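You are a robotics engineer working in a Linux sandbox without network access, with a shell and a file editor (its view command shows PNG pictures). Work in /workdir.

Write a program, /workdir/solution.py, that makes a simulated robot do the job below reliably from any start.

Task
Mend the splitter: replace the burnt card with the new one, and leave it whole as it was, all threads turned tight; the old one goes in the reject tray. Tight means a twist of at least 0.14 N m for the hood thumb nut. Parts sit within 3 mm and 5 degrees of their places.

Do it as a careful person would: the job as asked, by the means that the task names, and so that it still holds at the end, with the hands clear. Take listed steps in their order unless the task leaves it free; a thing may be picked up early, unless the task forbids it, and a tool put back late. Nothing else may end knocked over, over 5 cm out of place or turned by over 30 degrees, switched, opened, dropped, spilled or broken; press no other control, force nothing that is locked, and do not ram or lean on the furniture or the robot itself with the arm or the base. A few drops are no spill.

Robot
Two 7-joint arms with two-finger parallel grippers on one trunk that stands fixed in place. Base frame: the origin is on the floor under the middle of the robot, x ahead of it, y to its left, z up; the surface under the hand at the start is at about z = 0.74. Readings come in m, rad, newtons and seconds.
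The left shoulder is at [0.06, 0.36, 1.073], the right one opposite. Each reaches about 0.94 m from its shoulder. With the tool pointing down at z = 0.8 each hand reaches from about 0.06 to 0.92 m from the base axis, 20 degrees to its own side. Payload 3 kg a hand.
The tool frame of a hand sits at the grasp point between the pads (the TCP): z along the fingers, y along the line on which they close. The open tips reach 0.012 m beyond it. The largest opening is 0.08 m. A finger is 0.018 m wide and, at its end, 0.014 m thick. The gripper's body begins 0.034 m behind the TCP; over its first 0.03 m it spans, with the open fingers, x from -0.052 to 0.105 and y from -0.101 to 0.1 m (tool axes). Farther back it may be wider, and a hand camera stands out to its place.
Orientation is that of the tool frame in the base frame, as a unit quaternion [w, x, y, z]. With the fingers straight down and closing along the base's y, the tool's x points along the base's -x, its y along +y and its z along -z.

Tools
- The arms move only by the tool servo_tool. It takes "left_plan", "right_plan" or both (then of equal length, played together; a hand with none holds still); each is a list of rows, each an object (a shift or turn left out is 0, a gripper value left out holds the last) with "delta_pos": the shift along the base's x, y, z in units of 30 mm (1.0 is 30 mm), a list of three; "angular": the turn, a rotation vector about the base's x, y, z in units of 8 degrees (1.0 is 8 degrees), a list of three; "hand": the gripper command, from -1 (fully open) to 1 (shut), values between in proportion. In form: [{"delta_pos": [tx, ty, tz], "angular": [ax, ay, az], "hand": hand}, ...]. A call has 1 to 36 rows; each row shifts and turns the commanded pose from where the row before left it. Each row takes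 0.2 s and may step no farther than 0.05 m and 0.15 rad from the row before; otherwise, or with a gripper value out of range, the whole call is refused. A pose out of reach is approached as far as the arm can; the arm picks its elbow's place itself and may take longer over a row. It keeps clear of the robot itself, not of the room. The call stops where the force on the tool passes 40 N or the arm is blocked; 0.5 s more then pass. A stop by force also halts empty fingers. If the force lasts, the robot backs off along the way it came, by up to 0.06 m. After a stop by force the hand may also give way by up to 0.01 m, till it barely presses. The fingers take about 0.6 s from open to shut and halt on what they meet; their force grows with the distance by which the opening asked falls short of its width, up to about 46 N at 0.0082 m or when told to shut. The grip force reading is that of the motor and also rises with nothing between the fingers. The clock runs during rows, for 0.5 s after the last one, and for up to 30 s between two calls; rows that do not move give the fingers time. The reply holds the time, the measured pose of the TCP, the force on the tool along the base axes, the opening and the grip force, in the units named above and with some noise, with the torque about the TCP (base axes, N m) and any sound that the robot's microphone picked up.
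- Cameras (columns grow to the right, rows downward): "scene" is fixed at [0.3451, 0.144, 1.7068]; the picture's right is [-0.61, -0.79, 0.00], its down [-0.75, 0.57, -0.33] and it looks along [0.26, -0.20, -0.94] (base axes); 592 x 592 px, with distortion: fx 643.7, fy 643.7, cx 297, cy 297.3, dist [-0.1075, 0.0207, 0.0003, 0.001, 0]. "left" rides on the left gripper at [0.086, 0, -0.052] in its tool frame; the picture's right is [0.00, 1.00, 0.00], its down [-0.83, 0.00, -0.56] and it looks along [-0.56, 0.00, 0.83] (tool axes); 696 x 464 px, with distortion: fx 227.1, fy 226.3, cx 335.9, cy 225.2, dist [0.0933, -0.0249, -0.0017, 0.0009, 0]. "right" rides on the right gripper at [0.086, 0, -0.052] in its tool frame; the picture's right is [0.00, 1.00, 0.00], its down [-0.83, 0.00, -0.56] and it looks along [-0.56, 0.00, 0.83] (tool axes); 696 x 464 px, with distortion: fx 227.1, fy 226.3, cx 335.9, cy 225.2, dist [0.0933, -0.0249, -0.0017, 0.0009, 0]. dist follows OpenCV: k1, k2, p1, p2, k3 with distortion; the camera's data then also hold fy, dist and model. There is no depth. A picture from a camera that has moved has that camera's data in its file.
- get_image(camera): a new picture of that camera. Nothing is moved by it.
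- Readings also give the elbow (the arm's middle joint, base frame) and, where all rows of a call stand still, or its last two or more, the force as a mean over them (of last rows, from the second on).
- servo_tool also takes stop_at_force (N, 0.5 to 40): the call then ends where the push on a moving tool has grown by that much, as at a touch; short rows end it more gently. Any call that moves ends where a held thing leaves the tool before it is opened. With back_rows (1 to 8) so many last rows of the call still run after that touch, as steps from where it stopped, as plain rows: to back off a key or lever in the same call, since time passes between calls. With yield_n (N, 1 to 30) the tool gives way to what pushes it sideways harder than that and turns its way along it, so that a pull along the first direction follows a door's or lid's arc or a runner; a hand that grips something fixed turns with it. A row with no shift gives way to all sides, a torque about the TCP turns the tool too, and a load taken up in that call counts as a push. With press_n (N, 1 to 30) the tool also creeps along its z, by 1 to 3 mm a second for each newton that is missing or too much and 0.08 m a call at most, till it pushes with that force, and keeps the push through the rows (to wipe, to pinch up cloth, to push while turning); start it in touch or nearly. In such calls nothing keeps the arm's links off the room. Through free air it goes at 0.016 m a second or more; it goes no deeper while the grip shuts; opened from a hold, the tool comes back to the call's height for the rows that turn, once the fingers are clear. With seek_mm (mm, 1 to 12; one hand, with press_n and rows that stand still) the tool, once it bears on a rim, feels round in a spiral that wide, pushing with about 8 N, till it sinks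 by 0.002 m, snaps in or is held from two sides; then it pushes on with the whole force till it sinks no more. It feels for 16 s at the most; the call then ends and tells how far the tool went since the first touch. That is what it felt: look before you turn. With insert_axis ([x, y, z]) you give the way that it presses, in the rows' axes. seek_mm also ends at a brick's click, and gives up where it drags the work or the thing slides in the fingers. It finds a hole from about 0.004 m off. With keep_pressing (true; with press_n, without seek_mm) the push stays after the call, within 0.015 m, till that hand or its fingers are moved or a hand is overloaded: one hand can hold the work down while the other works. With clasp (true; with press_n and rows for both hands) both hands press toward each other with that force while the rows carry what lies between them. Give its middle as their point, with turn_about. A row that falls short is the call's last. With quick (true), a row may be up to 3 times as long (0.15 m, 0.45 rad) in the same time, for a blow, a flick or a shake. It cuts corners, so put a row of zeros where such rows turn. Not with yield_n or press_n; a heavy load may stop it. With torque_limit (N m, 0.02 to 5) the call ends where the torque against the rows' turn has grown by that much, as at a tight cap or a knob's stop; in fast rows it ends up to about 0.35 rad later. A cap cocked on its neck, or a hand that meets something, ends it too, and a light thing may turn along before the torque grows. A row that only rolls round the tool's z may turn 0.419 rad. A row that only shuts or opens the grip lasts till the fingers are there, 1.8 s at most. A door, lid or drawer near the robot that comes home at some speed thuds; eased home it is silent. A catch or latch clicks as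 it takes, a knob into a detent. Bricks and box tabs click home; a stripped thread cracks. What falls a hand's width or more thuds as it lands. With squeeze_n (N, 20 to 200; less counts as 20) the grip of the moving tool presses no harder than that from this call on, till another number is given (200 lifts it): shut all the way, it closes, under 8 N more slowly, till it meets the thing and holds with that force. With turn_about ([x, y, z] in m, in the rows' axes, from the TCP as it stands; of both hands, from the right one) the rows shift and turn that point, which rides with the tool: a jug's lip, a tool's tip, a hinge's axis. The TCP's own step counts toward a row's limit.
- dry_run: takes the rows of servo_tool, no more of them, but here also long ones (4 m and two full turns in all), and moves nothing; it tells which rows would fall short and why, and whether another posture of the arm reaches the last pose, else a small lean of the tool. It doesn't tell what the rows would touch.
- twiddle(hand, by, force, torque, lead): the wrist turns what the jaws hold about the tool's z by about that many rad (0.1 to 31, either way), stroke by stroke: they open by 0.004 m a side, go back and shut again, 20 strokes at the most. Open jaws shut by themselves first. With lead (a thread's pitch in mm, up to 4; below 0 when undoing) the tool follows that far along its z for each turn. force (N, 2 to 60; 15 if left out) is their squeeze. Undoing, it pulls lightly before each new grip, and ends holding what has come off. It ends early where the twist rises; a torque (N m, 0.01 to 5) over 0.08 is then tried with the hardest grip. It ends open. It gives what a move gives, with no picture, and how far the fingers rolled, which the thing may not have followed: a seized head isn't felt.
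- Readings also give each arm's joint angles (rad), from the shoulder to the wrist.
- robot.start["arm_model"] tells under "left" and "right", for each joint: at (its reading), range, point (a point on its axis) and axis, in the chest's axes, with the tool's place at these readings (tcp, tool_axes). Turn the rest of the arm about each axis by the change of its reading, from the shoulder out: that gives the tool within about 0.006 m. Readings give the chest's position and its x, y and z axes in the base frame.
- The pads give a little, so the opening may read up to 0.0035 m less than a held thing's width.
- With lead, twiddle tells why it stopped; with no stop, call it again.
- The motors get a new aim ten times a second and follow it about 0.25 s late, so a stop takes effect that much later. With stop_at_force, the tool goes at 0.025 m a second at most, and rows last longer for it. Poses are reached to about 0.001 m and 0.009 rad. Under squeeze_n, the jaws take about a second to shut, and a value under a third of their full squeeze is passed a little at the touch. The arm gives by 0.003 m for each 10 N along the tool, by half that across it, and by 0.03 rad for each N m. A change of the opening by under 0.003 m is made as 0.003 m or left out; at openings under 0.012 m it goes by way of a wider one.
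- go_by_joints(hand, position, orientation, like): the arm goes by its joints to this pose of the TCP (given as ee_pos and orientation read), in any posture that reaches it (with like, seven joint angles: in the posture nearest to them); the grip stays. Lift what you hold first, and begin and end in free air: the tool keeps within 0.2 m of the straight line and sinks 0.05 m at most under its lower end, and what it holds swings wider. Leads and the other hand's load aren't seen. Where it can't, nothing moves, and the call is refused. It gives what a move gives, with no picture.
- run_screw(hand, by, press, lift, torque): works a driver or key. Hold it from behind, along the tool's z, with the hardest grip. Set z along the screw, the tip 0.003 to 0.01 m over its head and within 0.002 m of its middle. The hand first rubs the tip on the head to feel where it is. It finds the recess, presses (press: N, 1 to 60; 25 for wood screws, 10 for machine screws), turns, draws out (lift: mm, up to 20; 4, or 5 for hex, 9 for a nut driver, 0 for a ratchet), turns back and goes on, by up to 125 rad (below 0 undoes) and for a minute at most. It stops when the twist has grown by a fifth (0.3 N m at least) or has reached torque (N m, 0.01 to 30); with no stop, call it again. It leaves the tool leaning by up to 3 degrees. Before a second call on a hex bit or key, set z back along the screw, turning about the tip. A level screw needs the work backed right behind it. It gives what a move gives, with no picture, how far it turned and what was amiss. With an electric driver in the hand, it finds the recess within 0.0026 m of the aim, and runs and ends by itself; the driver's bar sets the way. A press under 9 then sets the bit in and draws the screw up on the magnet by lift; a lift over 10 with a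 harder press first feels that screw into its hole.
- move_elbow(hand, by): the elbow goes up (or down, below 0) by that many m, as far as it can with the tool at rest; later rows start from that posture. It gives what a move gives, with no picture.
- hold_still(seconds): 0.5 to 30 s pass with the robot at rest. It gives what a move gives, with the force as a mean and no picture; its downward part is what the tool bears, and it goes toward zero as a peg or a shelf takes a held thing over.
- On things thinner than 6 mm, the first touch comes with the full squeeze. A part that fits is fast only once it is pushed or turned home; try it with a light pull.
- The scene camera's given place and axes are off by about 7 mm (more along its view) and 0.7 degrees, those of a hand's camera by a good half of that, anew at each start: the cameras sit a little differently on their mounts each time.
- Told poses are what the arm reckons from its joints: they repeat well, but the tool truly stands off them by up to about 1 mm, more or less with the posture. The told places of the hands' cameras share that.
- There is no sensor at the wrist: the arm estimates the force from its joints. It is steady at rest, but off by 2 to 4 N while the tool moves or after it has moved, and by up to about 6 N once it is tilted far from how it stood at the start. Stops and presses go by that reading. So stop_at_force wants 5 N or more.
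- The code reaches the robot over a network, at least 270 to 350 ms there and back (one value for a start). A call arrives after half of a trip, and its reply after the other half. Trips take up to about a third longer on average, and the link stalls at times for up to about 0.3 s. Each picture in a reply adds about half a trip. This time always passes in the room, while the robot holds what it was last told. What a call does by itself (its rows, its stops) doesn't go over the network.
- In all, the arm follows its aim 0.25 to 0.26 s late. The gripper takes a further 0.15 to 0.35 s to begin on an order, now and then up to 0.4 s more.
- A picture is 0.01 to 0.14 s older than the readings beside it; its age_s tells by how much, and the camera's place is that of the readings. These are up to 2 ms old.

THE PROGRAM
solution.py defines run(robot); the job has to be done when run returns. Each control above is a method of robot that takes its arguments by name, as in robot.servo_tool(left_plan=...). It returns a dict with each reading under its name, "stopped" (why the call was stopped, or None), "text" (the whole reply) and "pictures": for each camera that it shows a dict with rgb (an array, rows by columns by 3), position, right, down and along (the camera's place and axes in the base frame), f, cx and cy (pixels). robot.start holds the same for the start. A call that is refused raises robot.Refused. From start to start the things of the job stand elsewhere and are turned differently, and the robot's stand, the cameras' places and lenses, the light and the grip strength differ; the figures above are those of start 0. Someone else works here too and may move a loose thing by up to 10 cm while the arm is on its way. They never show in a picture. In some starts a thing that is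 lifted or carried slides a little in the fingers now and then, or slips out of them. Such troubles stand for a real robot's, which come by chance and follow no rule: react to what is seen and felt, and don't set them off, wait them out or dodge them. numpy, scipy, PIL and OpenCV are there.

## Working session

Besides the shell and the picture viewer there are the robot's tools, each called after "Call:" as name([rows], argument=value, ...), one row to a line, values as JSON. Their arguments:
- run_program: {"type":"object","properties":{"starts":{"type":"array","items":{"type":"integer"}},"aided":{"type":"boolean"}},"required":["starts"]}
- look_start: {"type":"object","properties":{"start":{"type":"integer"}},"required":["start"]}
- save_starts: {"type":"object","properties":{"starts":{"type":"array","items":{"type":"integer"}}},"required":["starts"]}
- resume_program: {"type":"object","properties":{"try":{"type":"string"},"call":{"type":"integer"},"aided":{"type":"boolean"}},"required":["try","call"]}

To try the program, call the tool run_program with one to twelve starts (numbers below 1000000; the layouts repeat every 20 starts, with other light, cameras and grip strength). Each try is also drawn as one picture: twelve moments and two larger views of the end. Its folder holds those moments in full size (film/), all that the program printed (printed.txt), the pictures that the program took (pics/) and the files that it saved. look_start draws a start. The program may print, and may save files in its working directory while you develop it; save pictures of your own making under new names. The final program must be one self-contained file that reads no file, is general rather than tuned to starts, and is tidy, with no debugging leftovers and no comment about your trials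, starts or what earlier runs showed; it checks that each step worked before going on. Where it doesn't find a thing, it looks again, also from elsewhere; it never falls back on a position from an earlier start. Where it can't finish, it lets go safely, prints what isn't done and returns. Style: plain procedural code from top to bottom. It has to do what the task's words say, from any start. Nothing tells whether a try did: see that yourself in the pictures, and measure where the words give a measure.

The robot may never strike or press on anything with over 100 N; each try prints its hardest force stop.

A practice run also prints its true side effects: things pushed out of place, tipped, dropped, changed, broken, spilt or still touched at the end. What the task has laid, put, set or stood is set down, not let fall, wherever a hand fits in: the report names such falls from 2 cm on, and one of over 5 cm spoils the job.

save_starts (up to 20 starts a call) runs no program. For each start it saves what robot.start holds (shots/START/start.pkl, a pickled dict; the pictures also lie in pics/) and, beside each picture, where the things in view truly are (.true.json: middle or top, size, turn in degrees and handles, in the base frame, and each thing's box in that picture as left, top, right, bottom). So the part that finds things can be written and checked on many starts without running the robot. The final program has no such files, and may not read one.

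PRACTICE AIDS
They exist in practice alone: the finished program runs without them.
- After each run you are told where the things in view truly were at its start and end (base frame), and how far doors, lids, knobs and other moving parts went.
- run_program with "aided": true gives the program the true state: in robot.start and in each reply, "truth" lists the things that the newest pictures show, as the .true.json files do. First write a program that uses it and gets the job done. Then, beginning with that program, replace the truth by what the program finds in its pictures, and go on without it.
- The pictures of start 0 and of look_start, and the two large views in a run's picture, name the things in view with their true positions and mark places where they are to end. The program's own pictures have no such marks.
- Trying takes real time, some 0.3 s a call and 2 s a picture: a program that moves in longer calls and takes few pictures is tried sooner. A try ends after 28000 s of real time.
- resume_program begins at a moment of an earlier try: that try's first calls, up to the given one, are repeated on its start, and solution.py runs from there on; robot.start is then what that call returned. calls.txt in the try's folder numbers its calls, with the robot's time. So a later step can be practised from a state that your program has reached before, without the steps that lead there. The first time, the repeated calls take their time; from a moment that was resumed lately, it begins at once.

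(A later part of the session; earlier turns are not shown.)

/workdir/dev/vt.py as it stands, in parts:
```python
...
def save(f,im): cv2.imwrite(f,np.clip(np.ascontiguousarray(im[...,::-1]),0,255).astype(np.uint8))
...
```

```bash
cd /workdir && sed -n 830,1229p solution.py
```

```text
    set_down("left", nut + UP * NUT_GRIP, facing(QUARTER if width("left") > 0.014 else 0), 0.026)
    move("left", nut + UP * (TIPS + 0.023), facing(QUARTER))
    rise("left", -0.009)
    grip("left", 0, LIGHT_SQUEEZE)
    for height in [NUT_RADIUS] if width("left") > THINNEST["nut"] else [NUT_HEIGHT / 2, NUT_RADIUS]:
        grip("left", 0.026)
        move("left", nut + UP * 0.024, facing(QUARTER, 0.8))
        touch("left", 0.016)
        take("left", "nut")
        middle = within(tcp("left"), nut + UP * height)
        rise("left", 0.01)
        move("left", nut + UP * 0.024, facing(QUARTER, -0.45))
        touch("left", 0.016)
        nut[:2] = at(tcp("left"), *middle)[:2]
    grip("left", 0.034)
    lift_clear("left", 0.02)
    return nut + UP * NUT_HEIGHT / 2


def start_nut(y, nudge):
    """Set the held nut on its stud and turn it till the thread has it."""
    sight_chassis("left")
    axes = down(yaw_of(tcp("left")[1]) + 1.6 - wrist("left"))
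    over = stud(y, STUD_TOP - HOOD_TOP + NUT_GRIP + 0.008) + nudge
    travel("left", over + UP * 0.016, axes)
    trim("left")
    lower("left", over, axes, (0.008,))
    if touch("left", 0.016):
        roll("left", -3.6, step=0.3, press_n=4)
        if held_fast("left"):
            return True
    lift_clear("left", 0.012)
    return False


def is_tight(y):
    """Turn a nut slowly with a firm grip, a little past the twist. True if it meets that twist twice running."""
    rewind(y, 0.5)
    for _ in range(2):
        grip("left", 0)
        if roll("left", -0.9, step=0.05, torque_limit=NUT_TORQUE):
            return False
        roll("left", -0.15, step=0.05)
        grip("left", 0.03)
    return True


def nut_gap(y):
    """How high a nut stands over the hood, felt with the fingertips."""
    lift_clear("left", 0.016)
    grip("left", 0.004)
    move("left", stud(y, NUT_HEIGHT + TIPS + 0.007))
    touch("left", 0.012)
    gap = tcp("left")[0][2] - stud(y, NUT_HEIGHT + TIPS)[2]
    lift_clear("left", 0.012)
    return gap


def fit_nut(y, point, others, strokes):
    """Screw a nut on by as many strokes as it took to undo, then on till it is tight and down on the hood."""
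    for nudge in NUDGES:
        try:
            if not pick_nut(point, others):
                point = park_nut(others)
            elif start_nut(y, 0.001 * nudge):
                break
            else:
                point = turn_nut_over()
        except Slipped:
            point = fallen(NUT_HEIGHT / 2)
    else:
        raise Stuck("a nut does not take the thread")
    for stroke in range(1, strokes + 8):
        rewind(y, 1)
        roll("left", -STROKE, 0, squeeze_n=LIGHT_SQUEEZE, torque_limit=NUT_TORQUE)
        if stroke >= strokes and is_tight(y):
            if nut_gap(y) < 0.0018:
                return
            travel("left", stud(y, NUT_GRIP + 0.025), facing(-QUARTER), 0.034, 0)
            lower("left", stud(y, NUT_GRIP + 0.001), facing(-QUARTER))
    raise Stuck("a nut does not come tight on the hood")


# ---------------------------------------------------------------- the hood

def locate_hood(hood):
    return locate("left", "the hood", find_hood, hood, (0, 0, CARRY, -1.3), 0.08)


def pick_hood(hood):
    """Lift the hood from the pose, or from wherever it has got to."""
    for _ in range(ATTEMPTS):
        hood = locate_hood(hood)
        lean = hood[1] @ turn(z=-yaw_of(hood[1]))
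        axes = lean @ facing(wrap(yaw_of(hood[1]) - yaw_of(STATE["chassis"][1]), np.pi) - QUARTER)
        hold = at(hood, z=-HOOD_GRIP)
        travel("left", hold + UP * 0.04, axes)
        if lower("left", hold, axes, (0.032,)):
            take("left", "hood")
            with suppress(Slipped):
                rise("left", STATE["level"] + CARRY - tcp("left")[0][2], step=0.01)
                return
    raise Stuck("the hood cannot be lifted")


def park_hood(spot):
    """Put the hood from the chassis or from the hand down at a spot, and tell its pose."""
    hood = on_chassis(z=HOOD_TOP)
    for _ in range(ATTEMPTS):
        try:
            if not holds("left"):
                pick_hood(hood)
            set_down("left", spot + UP * (HOOD_TOP - HOOD_GRIP), facing(-QUARTER), 0.08)
            return spot + UP * HOOD_TOP, STATE["chassis"][1]
        except Slipped:
            hood = fallen(HOOD_TOP), hood[1]
    raise Stuck("the hood cannot be put aside")


def lower_hood(nudge):
    """Bring the held hood down over the studs. True if it rests on the chassis."""
    travel("left", on_chassis(z=CARRY)[0], facing(-QUARTER))
    picture, hand = look("left"), tcp("left")
    fit = fit_hood(picture, (hand[0] + UP * HOOD_GRIP, STATE["chassis"][1]), 0.015, (-0.012, -0.006, 0))
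    if not fit:
        return False
    axes = STATE["chassis"][1] @ fit[1][1].T @ hand[1]
    seated = on_chassis(z=HOOD_TOP)[0] + nudge - axes @ within(hand, fit[1][0])
    lower("left", seated + UP * 0.012, axes, (0.056,))
    if touch("left", 0.02, 8) and tcp("left")[0][2] < seated[2] + 0.004:
        return True
    lift_clear("left", STATE["level"] + CARRY - tcp("left")[0][2])
    return False


def refit_hood(hood):
    """Put the hood back; the chassis is sighted first, as the hood in the hand hides its marks."""
    spot = hood[0] - UP * HOOD_TOP
    for nudge in NUDGES:
        sight_chassis("left")
        pick_hood(hood)
        try:
            if not lower_hood(0.001 * nudge):
                hood = park_hood(spot)
                continue
            grip("left", 0.08)
            lift_clear("left", 0.03)
            hood = locate_hood(on_chassis(z=HOOD_TOP))
        except Slipped:
            hood = locate_hood((fallen(HOOD_TOP), hood[1]))
        if np.linalg.norm(within(STATE["chassis"], hood[0]) - UP * HOOD_TOP) < 0.003:
            return
    raise Stuck("the hood does not go over the studs")


# ---------------------------------------------------------------- the cards

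def burnt_colour():
    """Which slot holds the scorched card."""
    for view in ((0, 0, CARRY, -QUARTER), (-0.03, 0.02, CARRY, -QUARTER), (0.03, -0.02, CARRY, -QUARTER)):
        picture = look_at("left", STATE["chassis"][0], view)
        shares = sorted((dark_share(picture, colour, on_chassis(0, SLOTS[colour], CARD_TOP)), colour)
                        for colour in SLOTS)
        if shares[-1][0] > 0.15 + 2 * shares[-2][0]:
            return shares[-1][1]
    raise Stuck("no card shows a burn")


def pull_card(colour):
    """Draw a card out of its slot. The jaws shut a little off its middle, as a knock on its bare face can wedge it."""
    for _ in range(ATTEMPTS):
        sight_chassis("right")
        hold = on_chassis(0, SLOTS[colour], CARD_TOP - CARD_GRIP)
        beside = at(hold, y=0.0012)
        travel("right", beside + UP * 0.03, facing(), 0.014)
        if lower("right", beside, facing(), (0.02, 0.008)):
            take("right", "card")
            with suppress(Slipped):
                move("right", hold[0])
                before = load("right")
                rise("right", 0.012, step=0.003)
                if load("right") > before - 9:
                    return
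                touch("right", 0.014)
        grip("right", 0.014)
    raise Stuck("the card does not come out of its slot")


def hand_over(bare_up):
    """Stand the card that the left hand holds by its edges upright, and take its top edge with the right one."""
    travel("left", on_chassis(-0.12, 0.04, 0.15)[0], facing(-1.1))
    move("left", STATE["aim"]["left"][0], facing(-1.1, -QUARTER))
    hold = at(tcp("left"), CARD_GRIP - CARD_PINCH, 0, 0.01)
    axes = facing(QUARTER - 1.1 + (0 if bare_up else np.pi))
    travel("right", hold + UP * 0.03, axes, 0.02)
    if not lower("right", hold, axes, (0.016,)):
        raise Stuck("the hands do not meet over the card")
    take("right", "card")
    grip("left", 0.07)
    move("left", at(tcp("left"), 0.02, 0, -0.07), step=0.02)
    withdraw("left")


def pinch_card(hand, colour, others, point, turns):
    """Pick a fallen card up by two edges, the hand turned by one of the turns. True if its bare face is up."""
    card = point, np.eye(3)
    for attempt in range(ATTEMPTS):
        for aside in (0, 0.05, -0.05):
            card = locate(hand, "the fallen card", partial(find_fallen_card, colour=colour, others=others), card,
                          (0.08, aside, CARRY, 0))
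            picture = look(hand)
            if len(turns) > 1 or shows_contacts(picture, card):
                break
        x, y, _ = within(STATE["chassis"], card[0])
        if abs(x) < 0.05 and abs(y) < 0.06:
            # Among the other cards, upright fingers shut along a lane between them, first over the empty socket.
            lanes = [lane for lane in np.arange(-0.06, 0.061, 0.002)
                     if all(abs(lane - SLOTS[other] + 0.002) > 0.016 for other in SLOTS if other != colour)]
            lane = min(lanes, key=lambda lane: abs(lane - y - (0, 0.012, -0.012)[attempt // 2 % 3]))
            grasp = on_chassis(x, lane, 0.004)[0], facing(-QUARTER), 0.076, 0 if attempt % 2 else SOCKET_TOP
        else:
            yaws = yaw_of(card[1]) - yaw_of(STATE["chassis"][1]) + QUARTER + np.radians(turns)
            grasp = card[0], grasps(card[0], 0.054, yaws)[attempt % len(yaws)], 0.054, 0
        if pick_up(hand, "fallen card", *grasp):
            return not shows_chip(picture, card)
    raise Stuck("the fallen card cannot be picked up")


def recover_card(colour, others):
    """Get a fallen card back into the right hand: from its slot, or by way of the table and the left hand."""
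    slot = on_chassis(0, SLOTS[colour], CARD_TOP)
    standing = fit_card(look_at("right", slot[0], (0, 0, CARRY, -QUARTER), 0.014), colour, slot, 0.006)
    if standing and np.linalg.norm(standing[1][0] - slot[0]) < 0.005:
        return pull_card(colour)
    spot = on_chassis(*ELBOW_ROOM)[0]
    pinch_card("right", colour, others, fallen(0.003), [0, 180, 90, 270])
    set_down("right", spot + UP * 0.03, down(yaw_of(tcp("right")[1])), 0.06)
    withdraw("right")
    return hand_over(pinch_card("left", colour, others, spot, [0]))


def lay_in_tray(tray):
    """Stand the held card in the tray on a slant and let it sink over a finger."""
    travel("right", at(tray, 0.004, 0, 0.05), facing(QUARTER, tilt=-0.4))
    if touch("right", 0.04) and is_tray_floor(look("right"), tray):
        grip("right", 0.02)
        move("right", at((tcp("right")[0], tray[1]), -0.018, 0, -0.014), step=0.004, stop_at_force=6)
    lift_clear("right", 0.03)


def discard_card(colour):
    """Put the held card in the reject tray and tell where it lies."""
    tray = on_chassis(0, -0.22, BOARD + 0.011)
    for _ in range(2 * ATTEMPTS):
        withdraw("left")
        with suppress(Slipped):
            tray = locate("right", "the reject tray", find_tray, tray, (0.03 if holds("right") else 0.05, 0, CARRY, 0))
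            if holds("right"):
                lay_in_tray(tray)
                STATE["lost at"] = tray[0]
            elif tray_has_card(look("right"), tray):
                return tray[0]
            else:
                recover_card(colour, [])
    raise Stuck("the burnt card is not in the tray")


def pick_spare(colour, burnt):
    """Take the new card out of its holder. False if it does not stand there."""
    spare = on_chassis(0, -0.15, SPARE_TOP)
    for _ in range(ATTEMPTS):
        spare = seek("right", partial(find_spare, colour=colour, others=[burnt]), spare, (0.01, 0.06, CARRY, 0), 0.014)
        if spare is None:
            return False
        axes = down(yaw_of(spare[1]))
        travel("right", spare[0] + UP * 0.03, axes)
        if lower("right", spare[0] - UP * CARD_GRIP, axes, (0.02, 0.008)):
            take("right", "card")
            with suppress(Slipped):
                rise("right", 0.03, step=0.008)
                return True
        grip("right", 0.014)
    raise Stuck("the new card cannot be picked up")


def aim_card(colour):
    """The TCP pose that seats the held card: the left camera compares it with a card that is in place."""
    neighbour = next(other for other in SLOTS if other != colour)
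    for slant in (0.2, -0.2, 0):
        travel("left", on_chassis(0.1 * slant, 0.19, 0.135)[0], facing(slant - QUARTER, -0.35))
        picture, hand = look("left"), tcp("right")
        upright = hand[1] @ down(0).T
        card = fit_card(picture, colour, (hand[0] + UP * CARD_GRIP, upright), 0.015)
        placed = fit_card(picture, neighbour, on_chassis(0, SLOTS[neighbour], CARD_TOP), 0.008)
        if card and placed:
            axes = STATE["chassis"][1] @ card[1][1].T @ hand[1]
            slot = on_chassis(within(STATE["chassis"], placed[1][0])[0], SLOTS[colour], CARD_TOP)[0]
            return slot - axes @ within(hand, card[1][0]), axes
    raise Stuck("the new card does not show in the fingers")


def push_card(colour, nudge):
    """Set the held card into its slot and press it home. True if it snapped in."""
    sight_chassis("right", (0, SLOTS[colour], CARRY, 0.35))
    move("right", on_chassis(0, SLOTS[colour], CARRY)[0], facing())
    seated, axes = aim_card(colour)
    seated += nudge
    STATE["sounds"] = ""
    move("right", seated + UP * 0.04, axes, step=0.015)
    trim("right")
    lower("right", seated + UP * 0.011, axes, (0.016, 0.007))
    touch("right", 0.013)
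    if tcp("right")[0][2] > seated[2] + 0.004:
        play("right", [(NIL, NIL)] * 2, press_n=28, seek_mm=2)
    if "snap" not in STATE["sounds"]:
        play("right", [(NIL, NIL)] * 12, press_n=30)
    if "snap" in STATE["sounds"]:
        grip("right", 0.014)
    lift_clear("right", 0.025)
    return not holds("right") and "pop" not in STATE["sounds"].split("snap")[-1]


def seat_card(colour, burnt):
    STATE["lost at"] = on_chassis(0, -0.15)[0]
    for nudge in NUDGES:
        withdraw("left")
        with suppress(Slipped):
            if not holds("right") and not pick_spare(colour, burnt):
                recover_card(colour, [burnt])
            if push_card(colour, 0.0007 * nudge):
                return
    raise Stuck("the new card does not snap into its slot")


# ---------------------------------------------------------------- the job

def let_go():
    """Set whatever a hand still holds down in front of the board, open the hand and take it away."""
    for hand, y in (("left", 0.2), ("right", -0.2)):
        with suppress(Slipped, STATE["robot"].Refused):
            if holds(hand):
                travel(hand, on_chassis(-0.16, y, TABLE + 0.07)[0], facing())
                touch(hand, 0.07)
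        with suppress(STATE["robot"].Refused):
            grip(hand, min(width(hand) + 0.014, 0.08))
            withdraw(hand)


def mend(to_do):
    """Do the job and strike each step off the list when it is done."""
    withdraw("right")
    splitter = survey("left", find_splitter, STATE["chassis"], 0.3)
    if splitter is None:
        raise Stuck("the splitter is not to be found")
    STATE["chassis"] = splitter
    feel_level()
    calibrate("left")
    withdraw("left")
    calibrate("right")
    withdraw("right")

    nuts, strokes = [], []
    for y in (STUD_Y, -STUD_Y):
        strokes.append(undo_nut(y))
        nuts.append(park_nut(nuts + [stud(-STUD_Y, 0)] * (y > 0)))
    hood = park_hood(free_spot(0.02, 0.24, (0.1, 0.15)))
    to_do.remove("open the splitter")

    sight_chassis("left")
    colour = burnt_colour()
    withdraw("left")
    pull_card(colour)
    burnt = discard_card(colour)
    to_do.remove("put the burnt card in the reject tray")
    seat_card(colour, burnt)
    withdraw("right")
    to_do.remove("seat the new card")

    refit_hood(hood)
    to_do.remove("refit the hood")
    fit_nut(STUD_Y, nuts[0], [], strokes[0])
    fit_nut(-STUD_Y, nuts[1], [stud(STUD_Y, 0)], strokes[1])
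    withdraw("left")
    to_do.remove("tighten the nuts")


def run(robot):
    level = TABLE_Z - TABLE
    STATE.update(robot=robot, reading=robot.start, model=robot.start["arm_model"], sounds="", level=level,
                 chassis=(np.array([0.55, 0.0, level]), np.eye(3)), mount={hand: np.zeros(6) for hand in REST})
    STATE.update(aim={hand: tcp(hand) for hand in REST}, held={hand: None for hand in REST},
                 posture={hand: robot.start[hand + "_joint angles"] for hand in REST})
    to_do = ["open the splitter", "put the burnt card in the reject tray", "seat the new card", "refit the hood",
             "tighten the nuts"]
    try:
        mend(to_do)
        print("The splitter is mended.")
    except (Stuck, Slipped, robot.Refused) as trouble:
        print(f"Stopped: {trouble}. Not done: {'; '.join(to_do)}.")
        let_go()
```

Call:
run_program(starts=[400,401,402,403,404,405,406,407,408,409,410,411])

```text
start 400: the program ran to its end; ended at 892 s after 458 calls; force stops 0; side effects: none; picture: runs/067_start400/film.png
truly, at the start (base frame, m): card hood middle [0.615, 0.07, 0.821], turned -90.0 degrees; card middle [0.58, -0.093, 0.777], turned -90.0 degrees; hood thumb nut middle [0.615, 0.126, 0.852], turned -90.0 degrees; hood thumb nut middle [0.615, 0.014, 0.852], turned -90.0 degrees; reject tray top [0.655, -0.185, 0.755], turned -90.0 degrees; reject tray middle [0.655, -0.185, 0.762], turned -90.0 degrees; splitter chassis middle [0.613, 0.07, 0.802], turned -90.0 degrees; repair board middle [0.625, 0.07, 0.751], turned -90.0 degrees; splitter leaflet middle [0.864, 0.023, 0.873], turned -86.0 degrees
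truly, at the end (base frame, m): card hood middle [0.613, 0.07, 0.821], turned -90.0 degrees; hood thumb nut middle [0.613, 0.126, 0.852], turned -23.0 degrees; hood thumb nut middle [0.613, 0.014, 0.852], turned -9.0 degrees; burnt card middle [0.659, -0.184, 0.759], turned -178.0 degrees; reject tray top [0.655, -0.185, 0.755], turned -90.0 degrees; reject tray middle [0.655, -0.185, 0.762], turned -90.0 degrees; splitter chassis middle [0.611, 0.07, 0.802], turned -90.0 degrees
The splitter is mended.

start 401: the program ran to its end; ended at 895 s after 458 calls; force stops 0; side effects: none; picture: runs/067_start401/film.png
truly, at the start (base frame, m): card hood middle [0.665, 0.12, 0.821], turned -90.0 degrees; card middle [0.63, -0.043, 0.777], turned -90.0 degrees; hood thumb nut middle [0.665, 0.176, 0.852], turned -90.0 degrees; hood thumb nut middle [0.665, 0.064, 0.852], turned -90.0 degrees; reject tray top [0.627, -0.141, 0.755], turned -129.0 degrees; reject tray middle [0.627, -0.141, 0.762], turned -129.0 degrees; splitter chassis middle [0.663, 0.12, 0.802], turned -90.0 degrees; repair board middle [0.675, 0.12, 0.751], turned -90.0 degrees
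truly, at the end (base frame, m): card hood middle [0.666, 0.121, 0.821], turned -90.0 degrees; hood thumb nut middle [0.665, 0.178, 0.852], turned -23.0 degrees; hood thumb nut middle [0.665, 0.066, 0.852], turned -5.0 degrees; burnt card middle [0.632, -0.142, 0.759], turned -175.0 degrees; reject tray top [0.627, -0.14, 0.755], turned -129.0 degrees; reject tray middle [0.627, -0.14, 0.762], turned -129.0 degrees; splitter chassis middle [0.663, 0.122, 0.802], turned -90.0 degrees
The splitter is mended.

start 402: the program ran to its end; ended at 908 s after 457 calls; force stops 0; side effects: none; picture: runs/067_start402/film.png
truly, at the start (base frame, m): card hood middle [0.615, 0.12, 0.821], turned -90.0 degrees; card middle [0.58, -0.043, 0.777], turned -90.0 degrees; hood thumb nut middle [0.615, 0.176, 0.852], turned -90.0 degrees; hood thumb nut middle [0.615, 0.064, 0.852], turned -90.0 degrees; reject tray top [0.655, -0.135, 0.755], turned -90.0 degrees; reject tray middle [0.655, -0.135, 0.762], turned -90.0 degrees; splitter chassis middle [0.613, 0.12, 0.802], turned -90.0 degrees; repair board middle [0.625, 0.12, 0.751], turned -90.0 degrees; splitter leaflet middle [0.861, 0.068, 0.873], turned -93.0 degrees
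truly, at the end (base frame, m): card hood middle [0.614, 0.122, 0.821], turned -91.0 degrees; hood thumb nut middle [0.615, 0.178, 0.852], turned -12.0 degrees; hood thumb nut middle [0.614, 0.066, 0.852], turned -8.0 degrees; burnt card middle [0.661, -0.136, 0.759], turned -178.0 degrees; reject tray top [0.655, -0.134, 0.755], turned -90.0 degrees; reject tray middle [0.655, -0.134, 0.762], turned -90.0 degrees; splitter chassis middle [0.613, 0.122, 0.802], turned -91.0 degrees; repair board middle [0.625, 0.121, 0.751], turned -90.0 degrees
The splitter is mended.

start 403: the program ran to its end; ended at 846 s after 457 calls; force stops 0; side effects: none; picture: runs/067_start403/film.png
truly, at the start (base frame, m): card hood middle [0.615, 0.12, 0.821], turned -90.0 degrees; card middle [0.58, -0.043, 0.777], turned -90.0 degrees; hood thumb nut middle [0.615, 0.176, 0.852], turned -90.0 degrees; hood thumb nut middle [0.615, 0.064, 0.852], turned -90.0 degrees; reject tray top [0.655, -0.135, 0.755], turned -90.0 degrees; splitter chassis middle [0.613, 0.12, 0.802], turned -90.0 degrees; repair board middle [0.625, 0.12, 0.751], turned -90.0 degrees; reject tray middle [0.655, -0.135, 0.762], turned -90.0 degrees; splitter leaflet middle [0.867, 0.101, 0.873], turned -96.0 degrees
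truly, at the end (base frame, m): card hood middle [0.617, 0.121, 0.821], turned -90.0 degrees; hood thumb nut middle [0.617, 0.177, 0.852], turned -12.0 degrees; hood thumb nut middle [0.616, 0.065, 0.852], turned -8.0 degrees; burnt card middle [0.661, -0.135, 0.759], turned -179.0 degrees; reject tray top [0.656, -0.134, 0.755], turned -90.0 degrees; reject tray middle [0.656, -0.134, 0.762], turned -90.0 degrees; splitter chassis middle [0.615, 0.121, 0.802], turned -90.0 degrees; repair board middle [0.626, 0.121, 0.751], turned -90.0 degrees
The splitter is mended.

start 404: the program ran to its end; ended at 978 s after 513 calls; force stops 0; side effects: none; picture: runs/067_start404/film.png
truly, at the start (base frame, m): card hood middle [0.615, 0.12, 0.821], turned -90.0 degrees; card middle [0.58, -0.043, 0.777], turned -90.0 degrees; hood thumb nut middle [0.615, 0.176, 0.852], turned -90.0 degrees; hood thumb nut middle [0.615, 0.064, 0.852], turned -90.0 degrees; reject tray top [0.572, -0.122, 0.755], turned -157.0 degrees; splitter chassis middle [0.613, 0.12, 0.802], turned -90.0 degrees; reject tray middle [0.572, -0.122, 0.762], turned -157.0 degrees; repair board middle [0.625, 0.12, 0.751], turned -90.0 degrees
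truly, at the end (base frame, m): card hood middle [0.615, 0.119, 0.821], turned -90.0 degrees; hood thumb nut middle [0.615, 0.175, 0.852], turned -20.0 degrees; hood thumb nut middle [0.615, 0.063, 0.852], turned -3.0 degrees; burnt card middle [0.578, -0.124, 0.759], turned -177.0 degrees; reject tray top [0.572, -0.123, 0.755], turned -157.0 degrees; reject tray middle [0.572, -0.123, 0.762], turned -157.0 degrees; splitter chassis middle [0.613, 0.119, 0.802], turned -90.0 degrees; repair board middle [0.625, 0.119, 0.751], turned -90.0 degrees
The splitter is mended.

start 405: the program ran to its end; ended at 886 s after 465 calls; force stops 0; side effects: none; picture: runs/067_start405/film.png
truly, at the start (base frame, m): card hood middle [0.615, 0.07, 0.821], turned -90.0 degrees; card middle [0.58, -0.093, 0.777], turned -90.0 degrees; hood thumb nut middle [0.615, 0.126, 0.852], turned -90.0 degrees; hood thumb nut middle [0.615, 0.014, 0.852], turned -90.0 degrees; reject tray top [0.574, -0.162, 0.755], turned 178.0 degrees; reject tray middle [0.574, -0.162, 0.762], turned 178.0 degrees; splitter chassis middle [0.613, 0.07, 0.802], turned -90.0 degrees; repair board middle [0.625, 0.07, 0.751], turned -90.0 degrees
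truly, at the end (base frame, m): card hood middle [0.614, 0.071, 0.821], turned -91.0 degrees; hood thumb nut middle [0.614, 0.127, 0.852], turned -19.0 degrees; hood thumb nut middle [0.613, 0.015, 0.852], turned -12.0 degrees; burnt card middle [0.579, -0.162, 0.759], turned -178.0 degrees; reject tray top [0.574, -0.161, 0.755], turned 178.0 degrees; reject tray middle [0.574, -0.161, 0.762], turned 178.0 degrees; splitter chassis middle [0.612, 0.071, 0.802], turned -91.0 degrees
The splitter is mended.

start 406: the program ran to its end; ended at 878 s after 459 calls; force stops 0; side effects: none; picture: runs/067_start406/film.png
truly, at the start (base frame, m): card hood middle [0.665, 0.12, 0.821], turned -90.0 degrees; card middle [0.63, -0.043, 0.777], turned -90.0 degrees; hood thumb nut middle [0.665, 0.176, 0.852], turned -90.0 degrees; hood thumb nut middle [0.665, 0.064, 0.852], turned -90.0 degrees; reject tray top [0.626, -0.135, 0.755], turned 177.0 degrees; reject tray middle [0.626, -0.135, 0.762], turned 177.0 degrees; splitter chassis middle [0.663, 0.12, 0.802], turned -90.0 degrees; repair board middle [0.675, 0.12, 0.751], turned -90.0 degrees
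truly, at the end (base frame, m): card hood middle [0.667, 0.119, 0.821], turned -90.0 degrees; hood thumb nut middle [0.666, 0.175, 0.852], turned -20.0 degrees; hood thumb nut middle [0.666, 0.063, 0.852], turned 73.0 degrees; burnt card middle [0.632, -0.137, 0.759], turned -179.0 degrees; reject tray top [0.627, -0.136, 0.755], turned 177.0 degrees; reject tray middle [0.627, -0.136, 0.762], turned 177.0 degrees; splitter chassis middle [0.665, 0.119, 0.802], turned -90.0 degrees
The splitter is mended.

start 407: the program ran to its end; ended at 914 s after 460 calls; force stops 0; side effects: none; picture: runs/067_start407/film.png
truly, at the start (base frame, m): card hood middle [0.665, 0.12, 0.821], turned -90.0 degrees; card middle [0.63, -0.043, 0.777], turned -90.0 degrees; hood thumb nut middle [0.665, 0.176, 0.852], turned -90.0 degrees; hood thumb nut middle [0.665, 0.064, 0.852], turned -90.0 degrees; reject tray top [0.705, -0.135, 0.755], turned -90.0 degrees; reject tray middle [0.705, -0.135, 0.762], turned -90.0 degrees; splitter chassis middle [0.663, 0.12, 0.802], turned -90.0 degrees; repair board middle [0.675, 0.12, 0.751], turned -90.0 degrees; splitter leaflet middle [0.905, 0.102, 0.873], turned -89.0 degrees
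truly, at the end (base frame, m): card hood middle [0.664, 0.119, 0.821], turned -90.0 degrees; hood thumb nut middle [0.664, 0.175, 0.852], turned 78.0 degrees; hood thumb nut middle [0.663, 0.063, 0.852], turned -5.0 degrees; burnt card middle [0.711, -0.135, 0.759], turned -179.0 degrees; reject tray top [0.705, -0.136, 0.755], turned -90.0 degrees; reject tray middle [0.705, -0.136, 0.762], turned -90.0 degrees; splitter chassis middle [0.662, 0.119, 0.802], turned -90.0 degrees
The splitter is mended.

start 408: the program ran to its end; ended at 871 s after 458 calls; force stops 0; side effects: none; picture: runs/067_start408/film.png
truly, at the start (base frame, m): card hood middle [0.615, 0.12, 0.821], turned -90.0 degrees; card middle [0.58, -0.043, 0.777], turned -90.0 degrees; hood thumb nut middle [0.615, 0.176, 0.852], turned -90.0 degrees; hood thumb nut middle [0.615, 0.064, 0.852], turned -90.0 degrees; reject tray top [0.655, -0.135, 0.755], turned -90.0 degrees; splitter chassis middle [0.613, 0.12, 0.802], turned -90.0 degrees; repair board middle [0.625, 0.12, 0.751], turned -90.0 degrees; reject tray middle [0.655, -0.135, 0.762], turned -90.0 degrees; splitter leaflet middle [0.863, 0.182, 0.873], turned -95.0 degrees
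truly, at the end (base frame, m): card hood middle [0.615, 0.12, 0.821], turned -90.0 degrees; hood thumb nut middle [0.616, 0.175, 0.852], turned -6.0 degrees; hood thumb nut middle [0.615, 0.063, 0.852], turned -8.0 degrees; burnt card middle [0.661, -0.135, 0.759], turned -178.0 degrees; reject tray top [0.656, -0.135, 0.755], turned -90.0 degrees; reject tray middle [0.656, -0.135, 0.762], turned -90.0 degrees; splitter chassis middle [0.614, 0.119, 0.802], turned -91.0 degrees; repair board middle [0.626, 0.12, 0.751], turned -90.0 degrees
The splitter is mended.

start 409: the program ran to its end; ended at 880 s after 457 calls; force stops 0; side effects: none; picture: runs/067_start409/film.png
truly, at the start (base frame, m): card hood middle [0.615, 0.12, 0.821], turned -90.0 degrees; card middle [0.58, -0.043, 0.777], turned -90.0 degrees; hood thumb nut middle [0.615, 0.176, 0.852], turned -90.0 degrees; hood thumb nut middle [0.615, 0.064, 0.852], turned -90.0 degrees; reject tray top [0.655, -0.135, 0.755], turned -90.0 degrees; splitter chassis middle [0.613, 0.12, 0.802], turned -90.0 degrees; repair board middle [0.625, 0.12, 0.751], turned -90.0 degrees; reject tray middle [0.655, -0.135, 0.762], turned -90.0 degrees; splitter leaflet middle [0.863, 0.183, 0.873], turned -85.0 degrees
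truly, at the end (base frame, m): card hood middle [0.616, 0.12, 0.821], turned -90.0 degrees; hood thumb nut middle [0.615, 0.176, 0.852], turned -25.0 degrees; hood thumb nut middle [0.615, 0.064, 0.852], turned -14.0 degrees; burnt card middle [0.66, -0.135, 0.759], turned -179.0 degrees; reject tray top [0.655, -0.135, 0.755], turned -90.0 degrees; reject tray middle [0.655, -0.135, 0.762], turned -90.0 degrees; splitter chassis middle [0.613, 0.12, 0.802], turned -90.0 degrees; repair board middle [0.625, 0.12, 0.751], turned -90.0 degrees
The splitter is mended.

start 410: the program ran to its end; ended at 906 s after 456 calls; force stops 0; side effects: none; picture: runs/067_start410/film.png
truly, at the start (base frame, m): card hood middle [0.615, 0.12, 0.821], turned -90.0 degrees; card middle [0.58, -0.043, 0.777], turned -90.0 degrees; hood thumb nut middle [0.615, 0.176, 0.852], turned -90.0 degrees; hood thumb nut middle [0.615, 0.064, 0.852], turned -90.0 degrees; reject tray top [0.655, -0.135, 0.755], turned -90.0 degrees; reject tray middle [0.655, -0.135, 0.762], turned -90.0 degrees; splitter chassis middle [0.613, 0.12, 0.802], turned -90.0 degrees; repair board middle [0.625, 0.12, 0.751], turned -90.0 degrees; splitter leaflet middle [0.847, 0.111, 0.873], turned -89.0 degrees
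truly, at the end (base frame, m): card hood middle [0.617, 0.12, 0.821], turned -90.0 degrees; hood thumb nut middle [0.616, 0.176, 0.852], turned 11.0 degrees; hood thumb nut middle [0.616, 0.064, 0.852], turned -14.0 degrees; burnt card middle [0.662, -0.135, 0.759], turned -179.0 degrees; reject tray top [0.656, -0.135, 0.755], turned -90.0 degrees; reject tray middle [0.656, -0.135, 0.762], turned -90.0 degrees; splitter chassis middle [0.614, 0.12, 0.802], turned -90.0 degrees; repair board middle [0.626, 0.12, 0.751], turned -90.0 degrees
The splitter is mended.

start 411: the program ran to its end; ended at 1022 s after 544 calls; force stops 0; side effects: none; picture: runs/067_start411/film.png
truly, at the start (base frame, m): card hood middle [0.615, 0.12, 0.821], turned -90.0 degrees; card middle [0.58, -0.043, 0.777], turned -90.0 degrees; hood thumb nut middle [0.615, 0.176, 0.852], turned -90.0 degrees; hood thumb nut middle [0.615, 0.064, 0.852], turned -90.0 degrees; reject tray top [0.655, -0.135, 0.755], turned -90.0 degrees; splitter chassis middle [0.613, 0.12, 0.802], turned -90.0 degrees; repair board middle [0.625, 0.12, 0.751], turned -90.0 degrees; reject tray middle [0.655, -0.135, 0.762], turned -90.0 degrees; splitter leaflet middle [0.864, 0.122, 0.873], turned -95.0 degrees
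truly, at the end (base frame, m): card hood middle [0.614, 0.121, 0.821], turned -90.0 degrees; hood thumb nut middle [0.614, 0.177, 0.852], turned 14.0 degrees; hood thumb nut middle [0.614, 0.065, 0.852], turned -59.0 degrees; burnt card middle [0.66, -0.135, 0.759], turned -178.0 degrees; reject tray top [0.655, -0.134, 0.755], turned -90.0 degrees; reject tray middle [0.655, -0.134, 0.762], turned -90.0 degrees; splitter chassis middle [0.612, 0.121, 0.802], turned -90.0 degrees; repair board middle [0.625, 0.121, 0.751], turned -90.0 degrees
The splitter is mended.
```

```bash
cd /workdir && ls runs/067_start411 && head -c 1500 runs/067_start411/calls.txt; echo; tail -n 30 runs/067_start411/calls.txt | cut -c1-260; for s in 400 401 402 403 404 405 406 407 408 409 410 411; do echo == $s; grep -i -n -E "left the tool|thud|crack|blocked|pop" runs/067_start$s/calls.txt | cut -c1-260; done
```

```text
calls.txt
film
film.png
pics
printed.txt
solution.py
1 0.9 s servo_tool
2 3.2 s go_by_joints
3 6.3 s servo_tool
4 8.3 s servo_tool
5 8.6 s get_image
6 18.1 s servo_tool
7 19.4 s servo_tool
8 19.7 s get_image
9 21.1 s servo_tool
10 22.3 s servo_tool
11 25.8 s servo_tool
12 27.2 s servo_tool
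13 28.9 s servo_tool
14 30.1 s servo_tool
15 31.9 s servo_tool
16 33.2 s servo_tool
17 33.5 s get_image
18 35.1 s servo_tool
19 36.2 s servo_tool
20 37.5 s servo_tool
21 37.8 s get_image
22 39.7 s servo_tool
23 40.7 s servo_tool
24 42.0 s servo_tool
25 42.3 s get_image
26 44.5 s servo_tool
27 45.6 s servo_tool
28 46.9 s servo_tool
29 47.2 s get_image
30 51.6 s servo_tool
31 52.7 s servo_tool
32 54.0 s servo_tool
33 54.3 s get_image
34 57.6 s servo_tool
35 58.9 s servo_tool
36 59.2 s get_image
37 65.0 s servo_tool
38 66.1 s move_elbow
39 67.8 s servo_tool
40 69.0 s move_elbow
41 71.3 s servo_tool
42 72.5 s move_elbow
43 74.7 s servo_tool
44 76.7 s servo_tool
45 77.1 s get_image
46 78.4 s move_elbow
47 79.8 s servo_tool
48 80.9 s servo_tool
49 82.1 s servo_tool
50 82.5 s get_image
51 83.8 s move_elbow
52 85.3 s servo_tool
53 86.3 s servo_tool
54 87.6 s servo_tool
55 87.9 s get_image
56 89.2 s move_elbow
57 91.3 s servo_tool
58 92.3 s servo_tool
59 93.5 s servo_tool
60 94.0 s get_image
61 95.3 s move_elbow
62 99.5 s servo_tool
63 100.6 s servo_tool
64 101.8 s servo_tool
65 102.1 s get_image
66 103.6 s move_elbow
67 106.7 s servo_tool
68 107.9 s servo_tool
69 108.2 s get_image
70 110.1 s servo_tool
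71 113.8 s go_by_joints
72 116.7 s servo_tool
73
515 956.1 s servo_tool
516 957.2 s servo_tool
517 962.0 s servo_tool
518 966.4 s servo_tool
519 967.4 s servo_tool
520 971.9 s servo_tool
521 975.4 s servo_tool
522 976.4 s servo_tool
523 981.3 s servo_tool
524 984.6 s servo_tool
525 985.6 s servo_tool
526 991.3 s servo_tool
527 994.3 s servo_tool
528 995.5 s servo_tool
529 997.0 s servo_tool
530 999.5 s servo_tool
531 1001.1 s servo_tool
532 1002.4 s servo_tool
533 1003.8 s servo_tool
534 1005.2 s servo_tool
535 1006.9 s servo_tool
536 1008.4 s servo_tool
537 1010.0 s servo_tool
538 1011.6 s servo_tool
539 1012.7 s servo_tool
540 1014.8 s servo_tool
541 1016.2 s servo_tool
542 1017.7 s servo_tool
543 1018.7 s servo_tool
544 1021.6 s servo_tool
== 400
== 401
== 402
== 403
== 404
== 405
== 406
== 407
== 408
== 409
== 410
== 411
```

View /workdir/runs/067_start411/film.png

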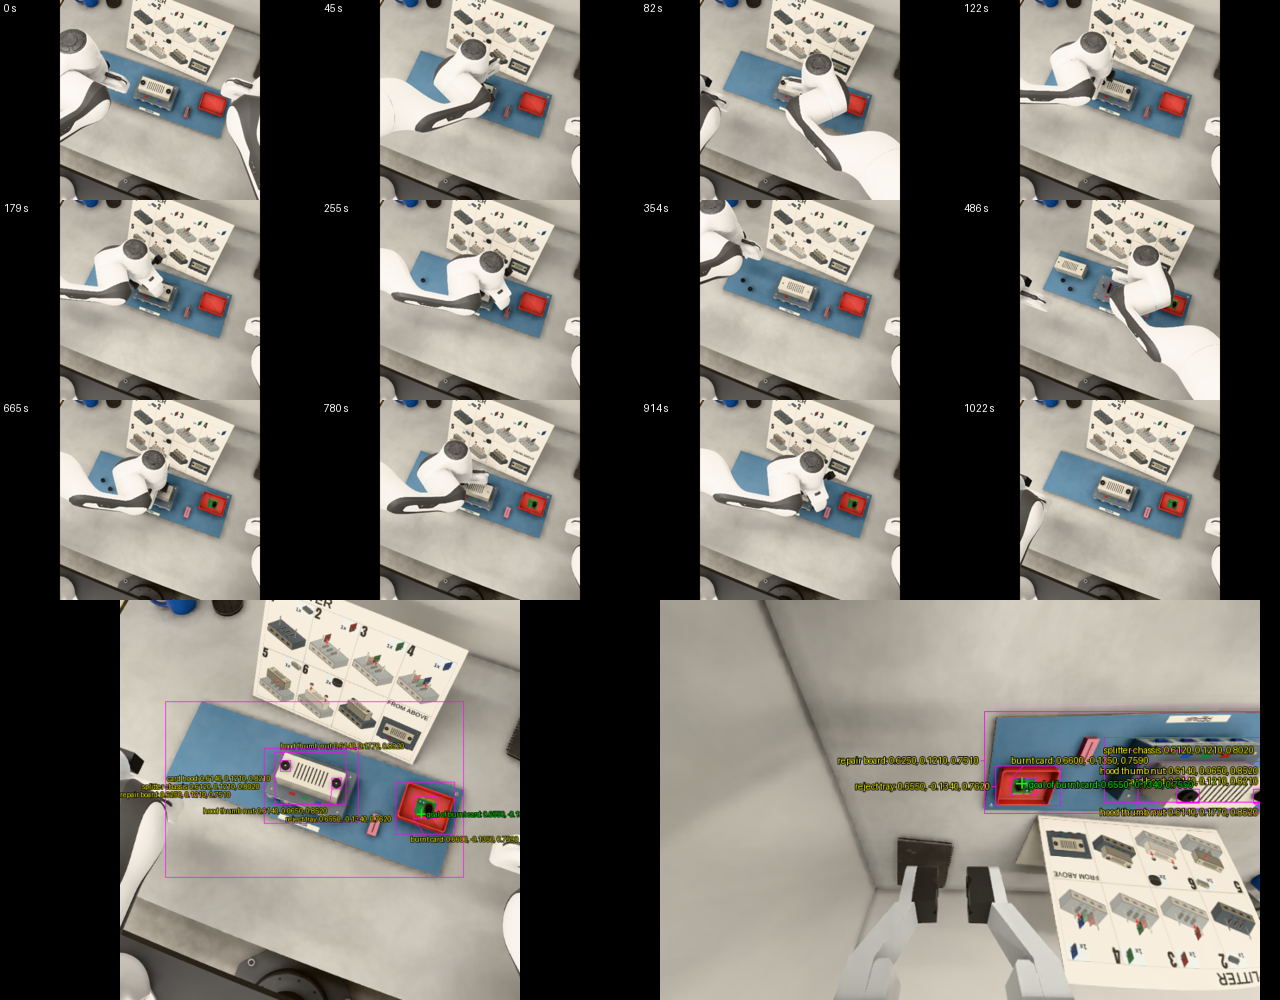

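```bash
cd /workdir && python - <<'E'
import difflib
def seq(s):
    return [l.split() for l in open(f'runs/067_start{s}/calls.txt')]
ref=seq(408)
for s in (404,405,407,411):
    a=seq(s)
    print(s)
    ri=[i for i,l in enumerate(ref) if l[3]=='get_image']
    ai=[i for i,l in enumerate(a) if l[3]=='get_image']
    if s in (404,411):
        print(' ref', [(i+1) for i in ri])
        print(' run', [(i+1) for i in ai])
E
ls runs/067_start411/pics | grep png | tr '\n' ' '; echo; ls runs/067_start404/pics | grep png | tr '\n' ' '; echo;  ls runs/067_start408/pics | grep png | tr '\n' ' '; cat dev/hook.py | head -80
```

```text
404
 ref [5, 8, 17, 21, 25, 29, 33, 36, 45, 50, 55, 60, 65, 69, 74, 120, 130, 176, 186, 189, 205, 208, 217, 232, 236, 243, 251, 253, 259, 262, 277, 281, 295, 298, 307, 317, 320, 335, 390, 405]
 run [5, 8, 17, 21, 25, 29, 33, 36, 45, 50, 55, 60, 65, 69, 74, 120, 130, 176, 186, 189, 205, 208, 217, 232, 235, 242, 250, 252, 256, 259, 274, 278, 292, 295, 304, 314, 317, 332, 394, 409, 412, 428, 438, 453]
405
407
411
 ref [5, 8, 17, 21, 25, 29, 33, 36, 45, 50, 55, 60, 65, 69, 74, 120, 130, 176, 186, 189, 205, 208, 217, 232, 236, 243, 251, 253, 259, 262, 277, 281, 295, 298, 307, 317, 320, 335, 390, 405]
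 run [5, 8, 17, 21, 25, 29, 33, 36, 45, 50, 55, 60, 65, 69, 74, 120, 124, 127, 173, 183, 186, 195, 211, 214, 223, 238, 242, 249, 257, 259, 265, 268, 283, 287, 297, 301, 305, 311, 317, 321, 325, 331, 335, 347, 351, 365, 368, 377, 387, 390, 405, 460, 476, 491]
000_left.png 000_right.png 000_scene.png 006_left.png 010_left.png 021_left.png 026_left.png 030_left.png 035_left.png 040_left.png 044_left.png 056_right.png 062_right.png 068_right.png 074_right.png 080_right.png 085_right.png 091_left.png 147_left.png 152_left.png 155_left.png 208_left.png 219_left.png 222_left.png 232_left.png 249_left.png 252_left.png 262_right.png 278_right.png 282_right.png 290_right.png 298_right.png 300_right.png 307_right.png 310_right.png 325_right.png 330_left.png 340_right.png 344_right.png 349_right.png 355_right.png 361_right.png 365_right.png 370_right.png 376_right.png 380_right.png 393_right.png 397_left.png 412_left.png 415_left.png 424_left.png 435_left.png 438_left.png 454_left.png 512_left.png 528_left.png 544_left.png 
000_left.png 000_right.png 000_scene.png 006_left.png 010_left.png 021_left.png 026_left.png 030_left.png 035_left.png 040_left.png 044_left.png 055_right.png 061_right.png 067_right.png 073_right.png 080_right.png 085_right.png 091_left.png 147_left.png 159_left.png 211_left.png 222_left.png 225_left.png 243_left.png 246_left.png 255_right.png 271_right.png 275_right.png 282_right.png 291_right.png 293_right.png 297_right.png 300_right.png 316_right.png 320_left.png 335_left.png 338_left.png 348_left.png 358_left.png 361_left.png 377_left.png 443_left.png 459_left.png 462_left.png 478_left.png 489_left.png 504_left.png 
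000_left.png 000_right.png 000_scene.png 006_left.png 010_left.png 021_left.png 026_left.png 030_left.png 035_left.png 040_left.png 044_left.png 055_right.png 061_right.png 067_right.png 073_right.png 080_right.png 085_right.png 091_left.png 147_left.png 159_left.png 212_left.png 223_left.png 226_left.png 244_left.png 247_left.png 257_right.png 272_right.png 277_right.png 284_right.png 293_right.png 295_right.png 301_right.png 304_right.png 320_right.png 324_left.png 339_left.png 342_left.png 352_left.png 362_left.png 365_left.png 381_left.png 440_left.png 455_left.png 

# ================================================================ DEV HOOK
import pickle, time as _time
np.set_printoptions(suppress=True,linewidth=220,precision=2)
DEV={'n':0,'truth':None,'depth':0}
def log(*a):
    with open('log.txt','a') as f: print(f"{STATE['reading']['time']:6.1f}",'  '*DEV['depth'],*a,file=f)
def _extra(r,n=160): return [l[:n] for l in r['text'].split('\n') if not l.startswith(('left_','right_','chest','time','left j','right j','stops so far'))]
def _fmt(x):
    if isinstance(x,tuple) and len(x)==2 and isinstance(x[1],np.ndarray) and x[1].shape==(3,3):
        R=x[1] if x[1][2,2]>0 else x[1]@down(0).T
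        return f"{np.round(x[0]*1000,1)}r{np.round(np.degrees(Rotation.from_matrix(R).as_rotvec()),1)}"
    if isinstance(x,tuple) and len(x)==3 and isinstance(x[1],tuple): return f"{x[0]:.2f}:{_fmt(x[1])}"
    if isinstance(x,np.ndarray) and x.shape==(3,): return str(np.round(x*1000,1))
    if isinstance(x,(float,np.floating)): return f"{x:.4f}"
    if isinstance(x,list): return '['+', '.join(_fmt(y) for y in x)+']'
    if isinstance(x,(str,bool,int,np.bool_,type(None))): return str(x)
    return '.'
def _st(h):
    r=STATE['reading']; return f"{h[0]} p={_fmt(tcp(h))} F={r[h+'_force']} Mz={r[h+'_moment'][2]} w={r[h+'_grip_width']} g={r[h+'_grasp_force']}"
class _Proxy:
    def __init__(s,r): s.r=r; s.start=r.start; s.Refused=r.Refused; s.calls=0
    def servo_tool(s,**k):
        s.calls+=1; return s.r.servo_tool(**k)
    def move_elbow(s,**k):
        s.calls+=1; return s.r.move_elbow(**k)
    def go_by_joints(s,**k):
        s.calls+=1; r=s.r.go_by_joints(**k); STATE['reading']=r; log('gbj',k['hand'],r['right_elbow'],_extra(r)); return r
    def get_image(s,camera):
        s.calls+=1; r=s.r.get_image(camera=camera); DEV['n']+=1
        d=dict(r['pictures'][camera]); d.update(truth=r.get('truth'),cam=camera,mount=STATE['mount'].get(camera),level=STATE['level'],chassis=STATE['chassis'],tools={h:tcp(h) for h in REST},ws={h:width(h) for h in REST},call=s.calls)
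        pickle.dump(d,open(f"snap_{DEV['n']:03d}.pkl",'wb'))
        pickle.dump({k:v for k,v in STATE.items() if k not in('robot','reading')},open(f"state_{s.calls:04d}.pkl",'wb'))
        out=[]
        seen=DEV.setdefault('seen',{})
        for t in (r.get('truth') or []):
            if 'centre' not in t or t['name'] in('repair board',): continue
            key=(t['name'],tuple(t['centre']),t['yaw'],t['tilt'])
            if key in seen: continue
            seen[key]=1; txt=f"{t['name'].split()[-1] if t['name']!='burnt card' else 'BURNT'}{[round(c*1000) for c in t['centre']]}y{t['yaw']:.0f}t{t['tilt']}"
            for h in REST:
                if np.linalg.norm(tcp(h)[0]-t['centre'])<0.035: txt+=f"(in {h[0]} {np.round(within(tcp(h),np.array(t['centre']))*1000,1)})"
            out.append(txt)
        log(f"pic {DEV['n']} call {s.calls} {camera}",STATE['reading'].get(camera+'_elbow',''),*out)
        return r
_play=play
def play(hand,steps,opening=None,**o):
    try: ok=_play(hand,steps,opening,**o)
    except Slipped:
        log('SLIPPED',_st(hand),_extra(STATE['reading']),'call',STATE['robot'].calls); raise
    e=_extra(STATE['reading'])
    e=[x for x in e if 'changed by as much as was asked' not in x or o.get('stop_at_force',0)>8]
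    if 'passed its limit' in STATE['reading']['text']: log('FULL',_extra(STATE['reading'],400))
    e=[x for x in e if not x.startswith('hardest press')]
    el=STATE['reading'][hand+'_elbow']
    if hand=='right': DEV['el']=min(DEV.get('el',(0,)),(el[1],STATE['reading']['time']))
    if el[1]<-0.39: log('ELBOW',hand,el,_fmt(tcp(hand)))
    if e or 'press_n' in o or 'torque_limit' in o: log('EV',_st(hand),{k:v for k,v in o.items()},e)
    return ok
def _wrap(name,enter=False,state=None):
    f=globals()[name]
    def g(*a,**k):
        if enter: log('>',name,*[_fmt(x) for x in a],f"call {STATE['robot'].calls}"); DEV['depth']+=1
        try: r=f(*a,**k)
        finally: DEV['depth']-=enter
        h=state or (a[0] if a and isinstance(a[0],str) and a[0] in REST else None)
        if name=='calibrate': log('mount',STATE['mount'][h][:3]*1000,np.degrees(STATE['mount'][h][3:]),_fmt(STATE['chassis']))
        if name=='feel_level': log('level',STATE['level'])
        log('<' if enter else '=',name,*([] if enter else [_fmt(x) for x in a if isinstance(x,(str,float))]),'->',_fmt(r),_st(h) if h and name not in('seek','survey','calibrate') else '')
        return r
    globals()[name]=g
for _n in 'feel_level calibrate free_spot turn_nut_over pinch_card pick_up recover_card hand_over lay_in_tray undo_nut pick_nut park_nut start_nut fit_nut pick_hood park_hood lower_hood refit_hood burnt_colour pull_card discard_card pick_spare aim_card push_card seat_card let_go survey'.split():
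    if _n in globals(): _wrap(_n,True,None if _n in('calibrate','survey','pick_up','pinch_card') else 'right' if 'card' in _n or 'spare' in _n else 'left')
for _n in 'seek dark_share touch held_fast lower set_down grip fit_card fit_hood scorched_share is_tray_floor tray_has_card'.split():
    if _n in globals(): _wrap(_n)
for _n in 'is_tight nut_gap'.split():
    if _n in globals(): _wrap(_n,False,'left')
_run=run
def run(robot):
```

```bash
cd /workdir && python - <<'E'
from PIL import Image, ImageDraw
def mont(s,names,out,cols=3):
    ims=[Image.open(f'runs/067_start{s}/pics/{n}.png').convert('RGB') for n in names]
    w,h=ims[0].size
    M=Image.new('RGB',(w*cols,h*((len(ims)+cols-1)//cols)))
    for i,(im,n) in enumerate(zip(ims,names)):
        ImageDraw.Draw(im).text((5,5),n,fill=(255,0,0))
        M.paste(im,((i%cols)*w,(i//cols)*h))
    M.save(out)
mont(404,['443_left','459_left','462_left','478_left','489_left','504_left'],'tmp/m404.png')
mont(411,['152_left','155_left','222_left','330_left','340_right','349_right','365_right','512_left','528_left'],'tmp/m411.png')
E
```

```text
(no output)
```

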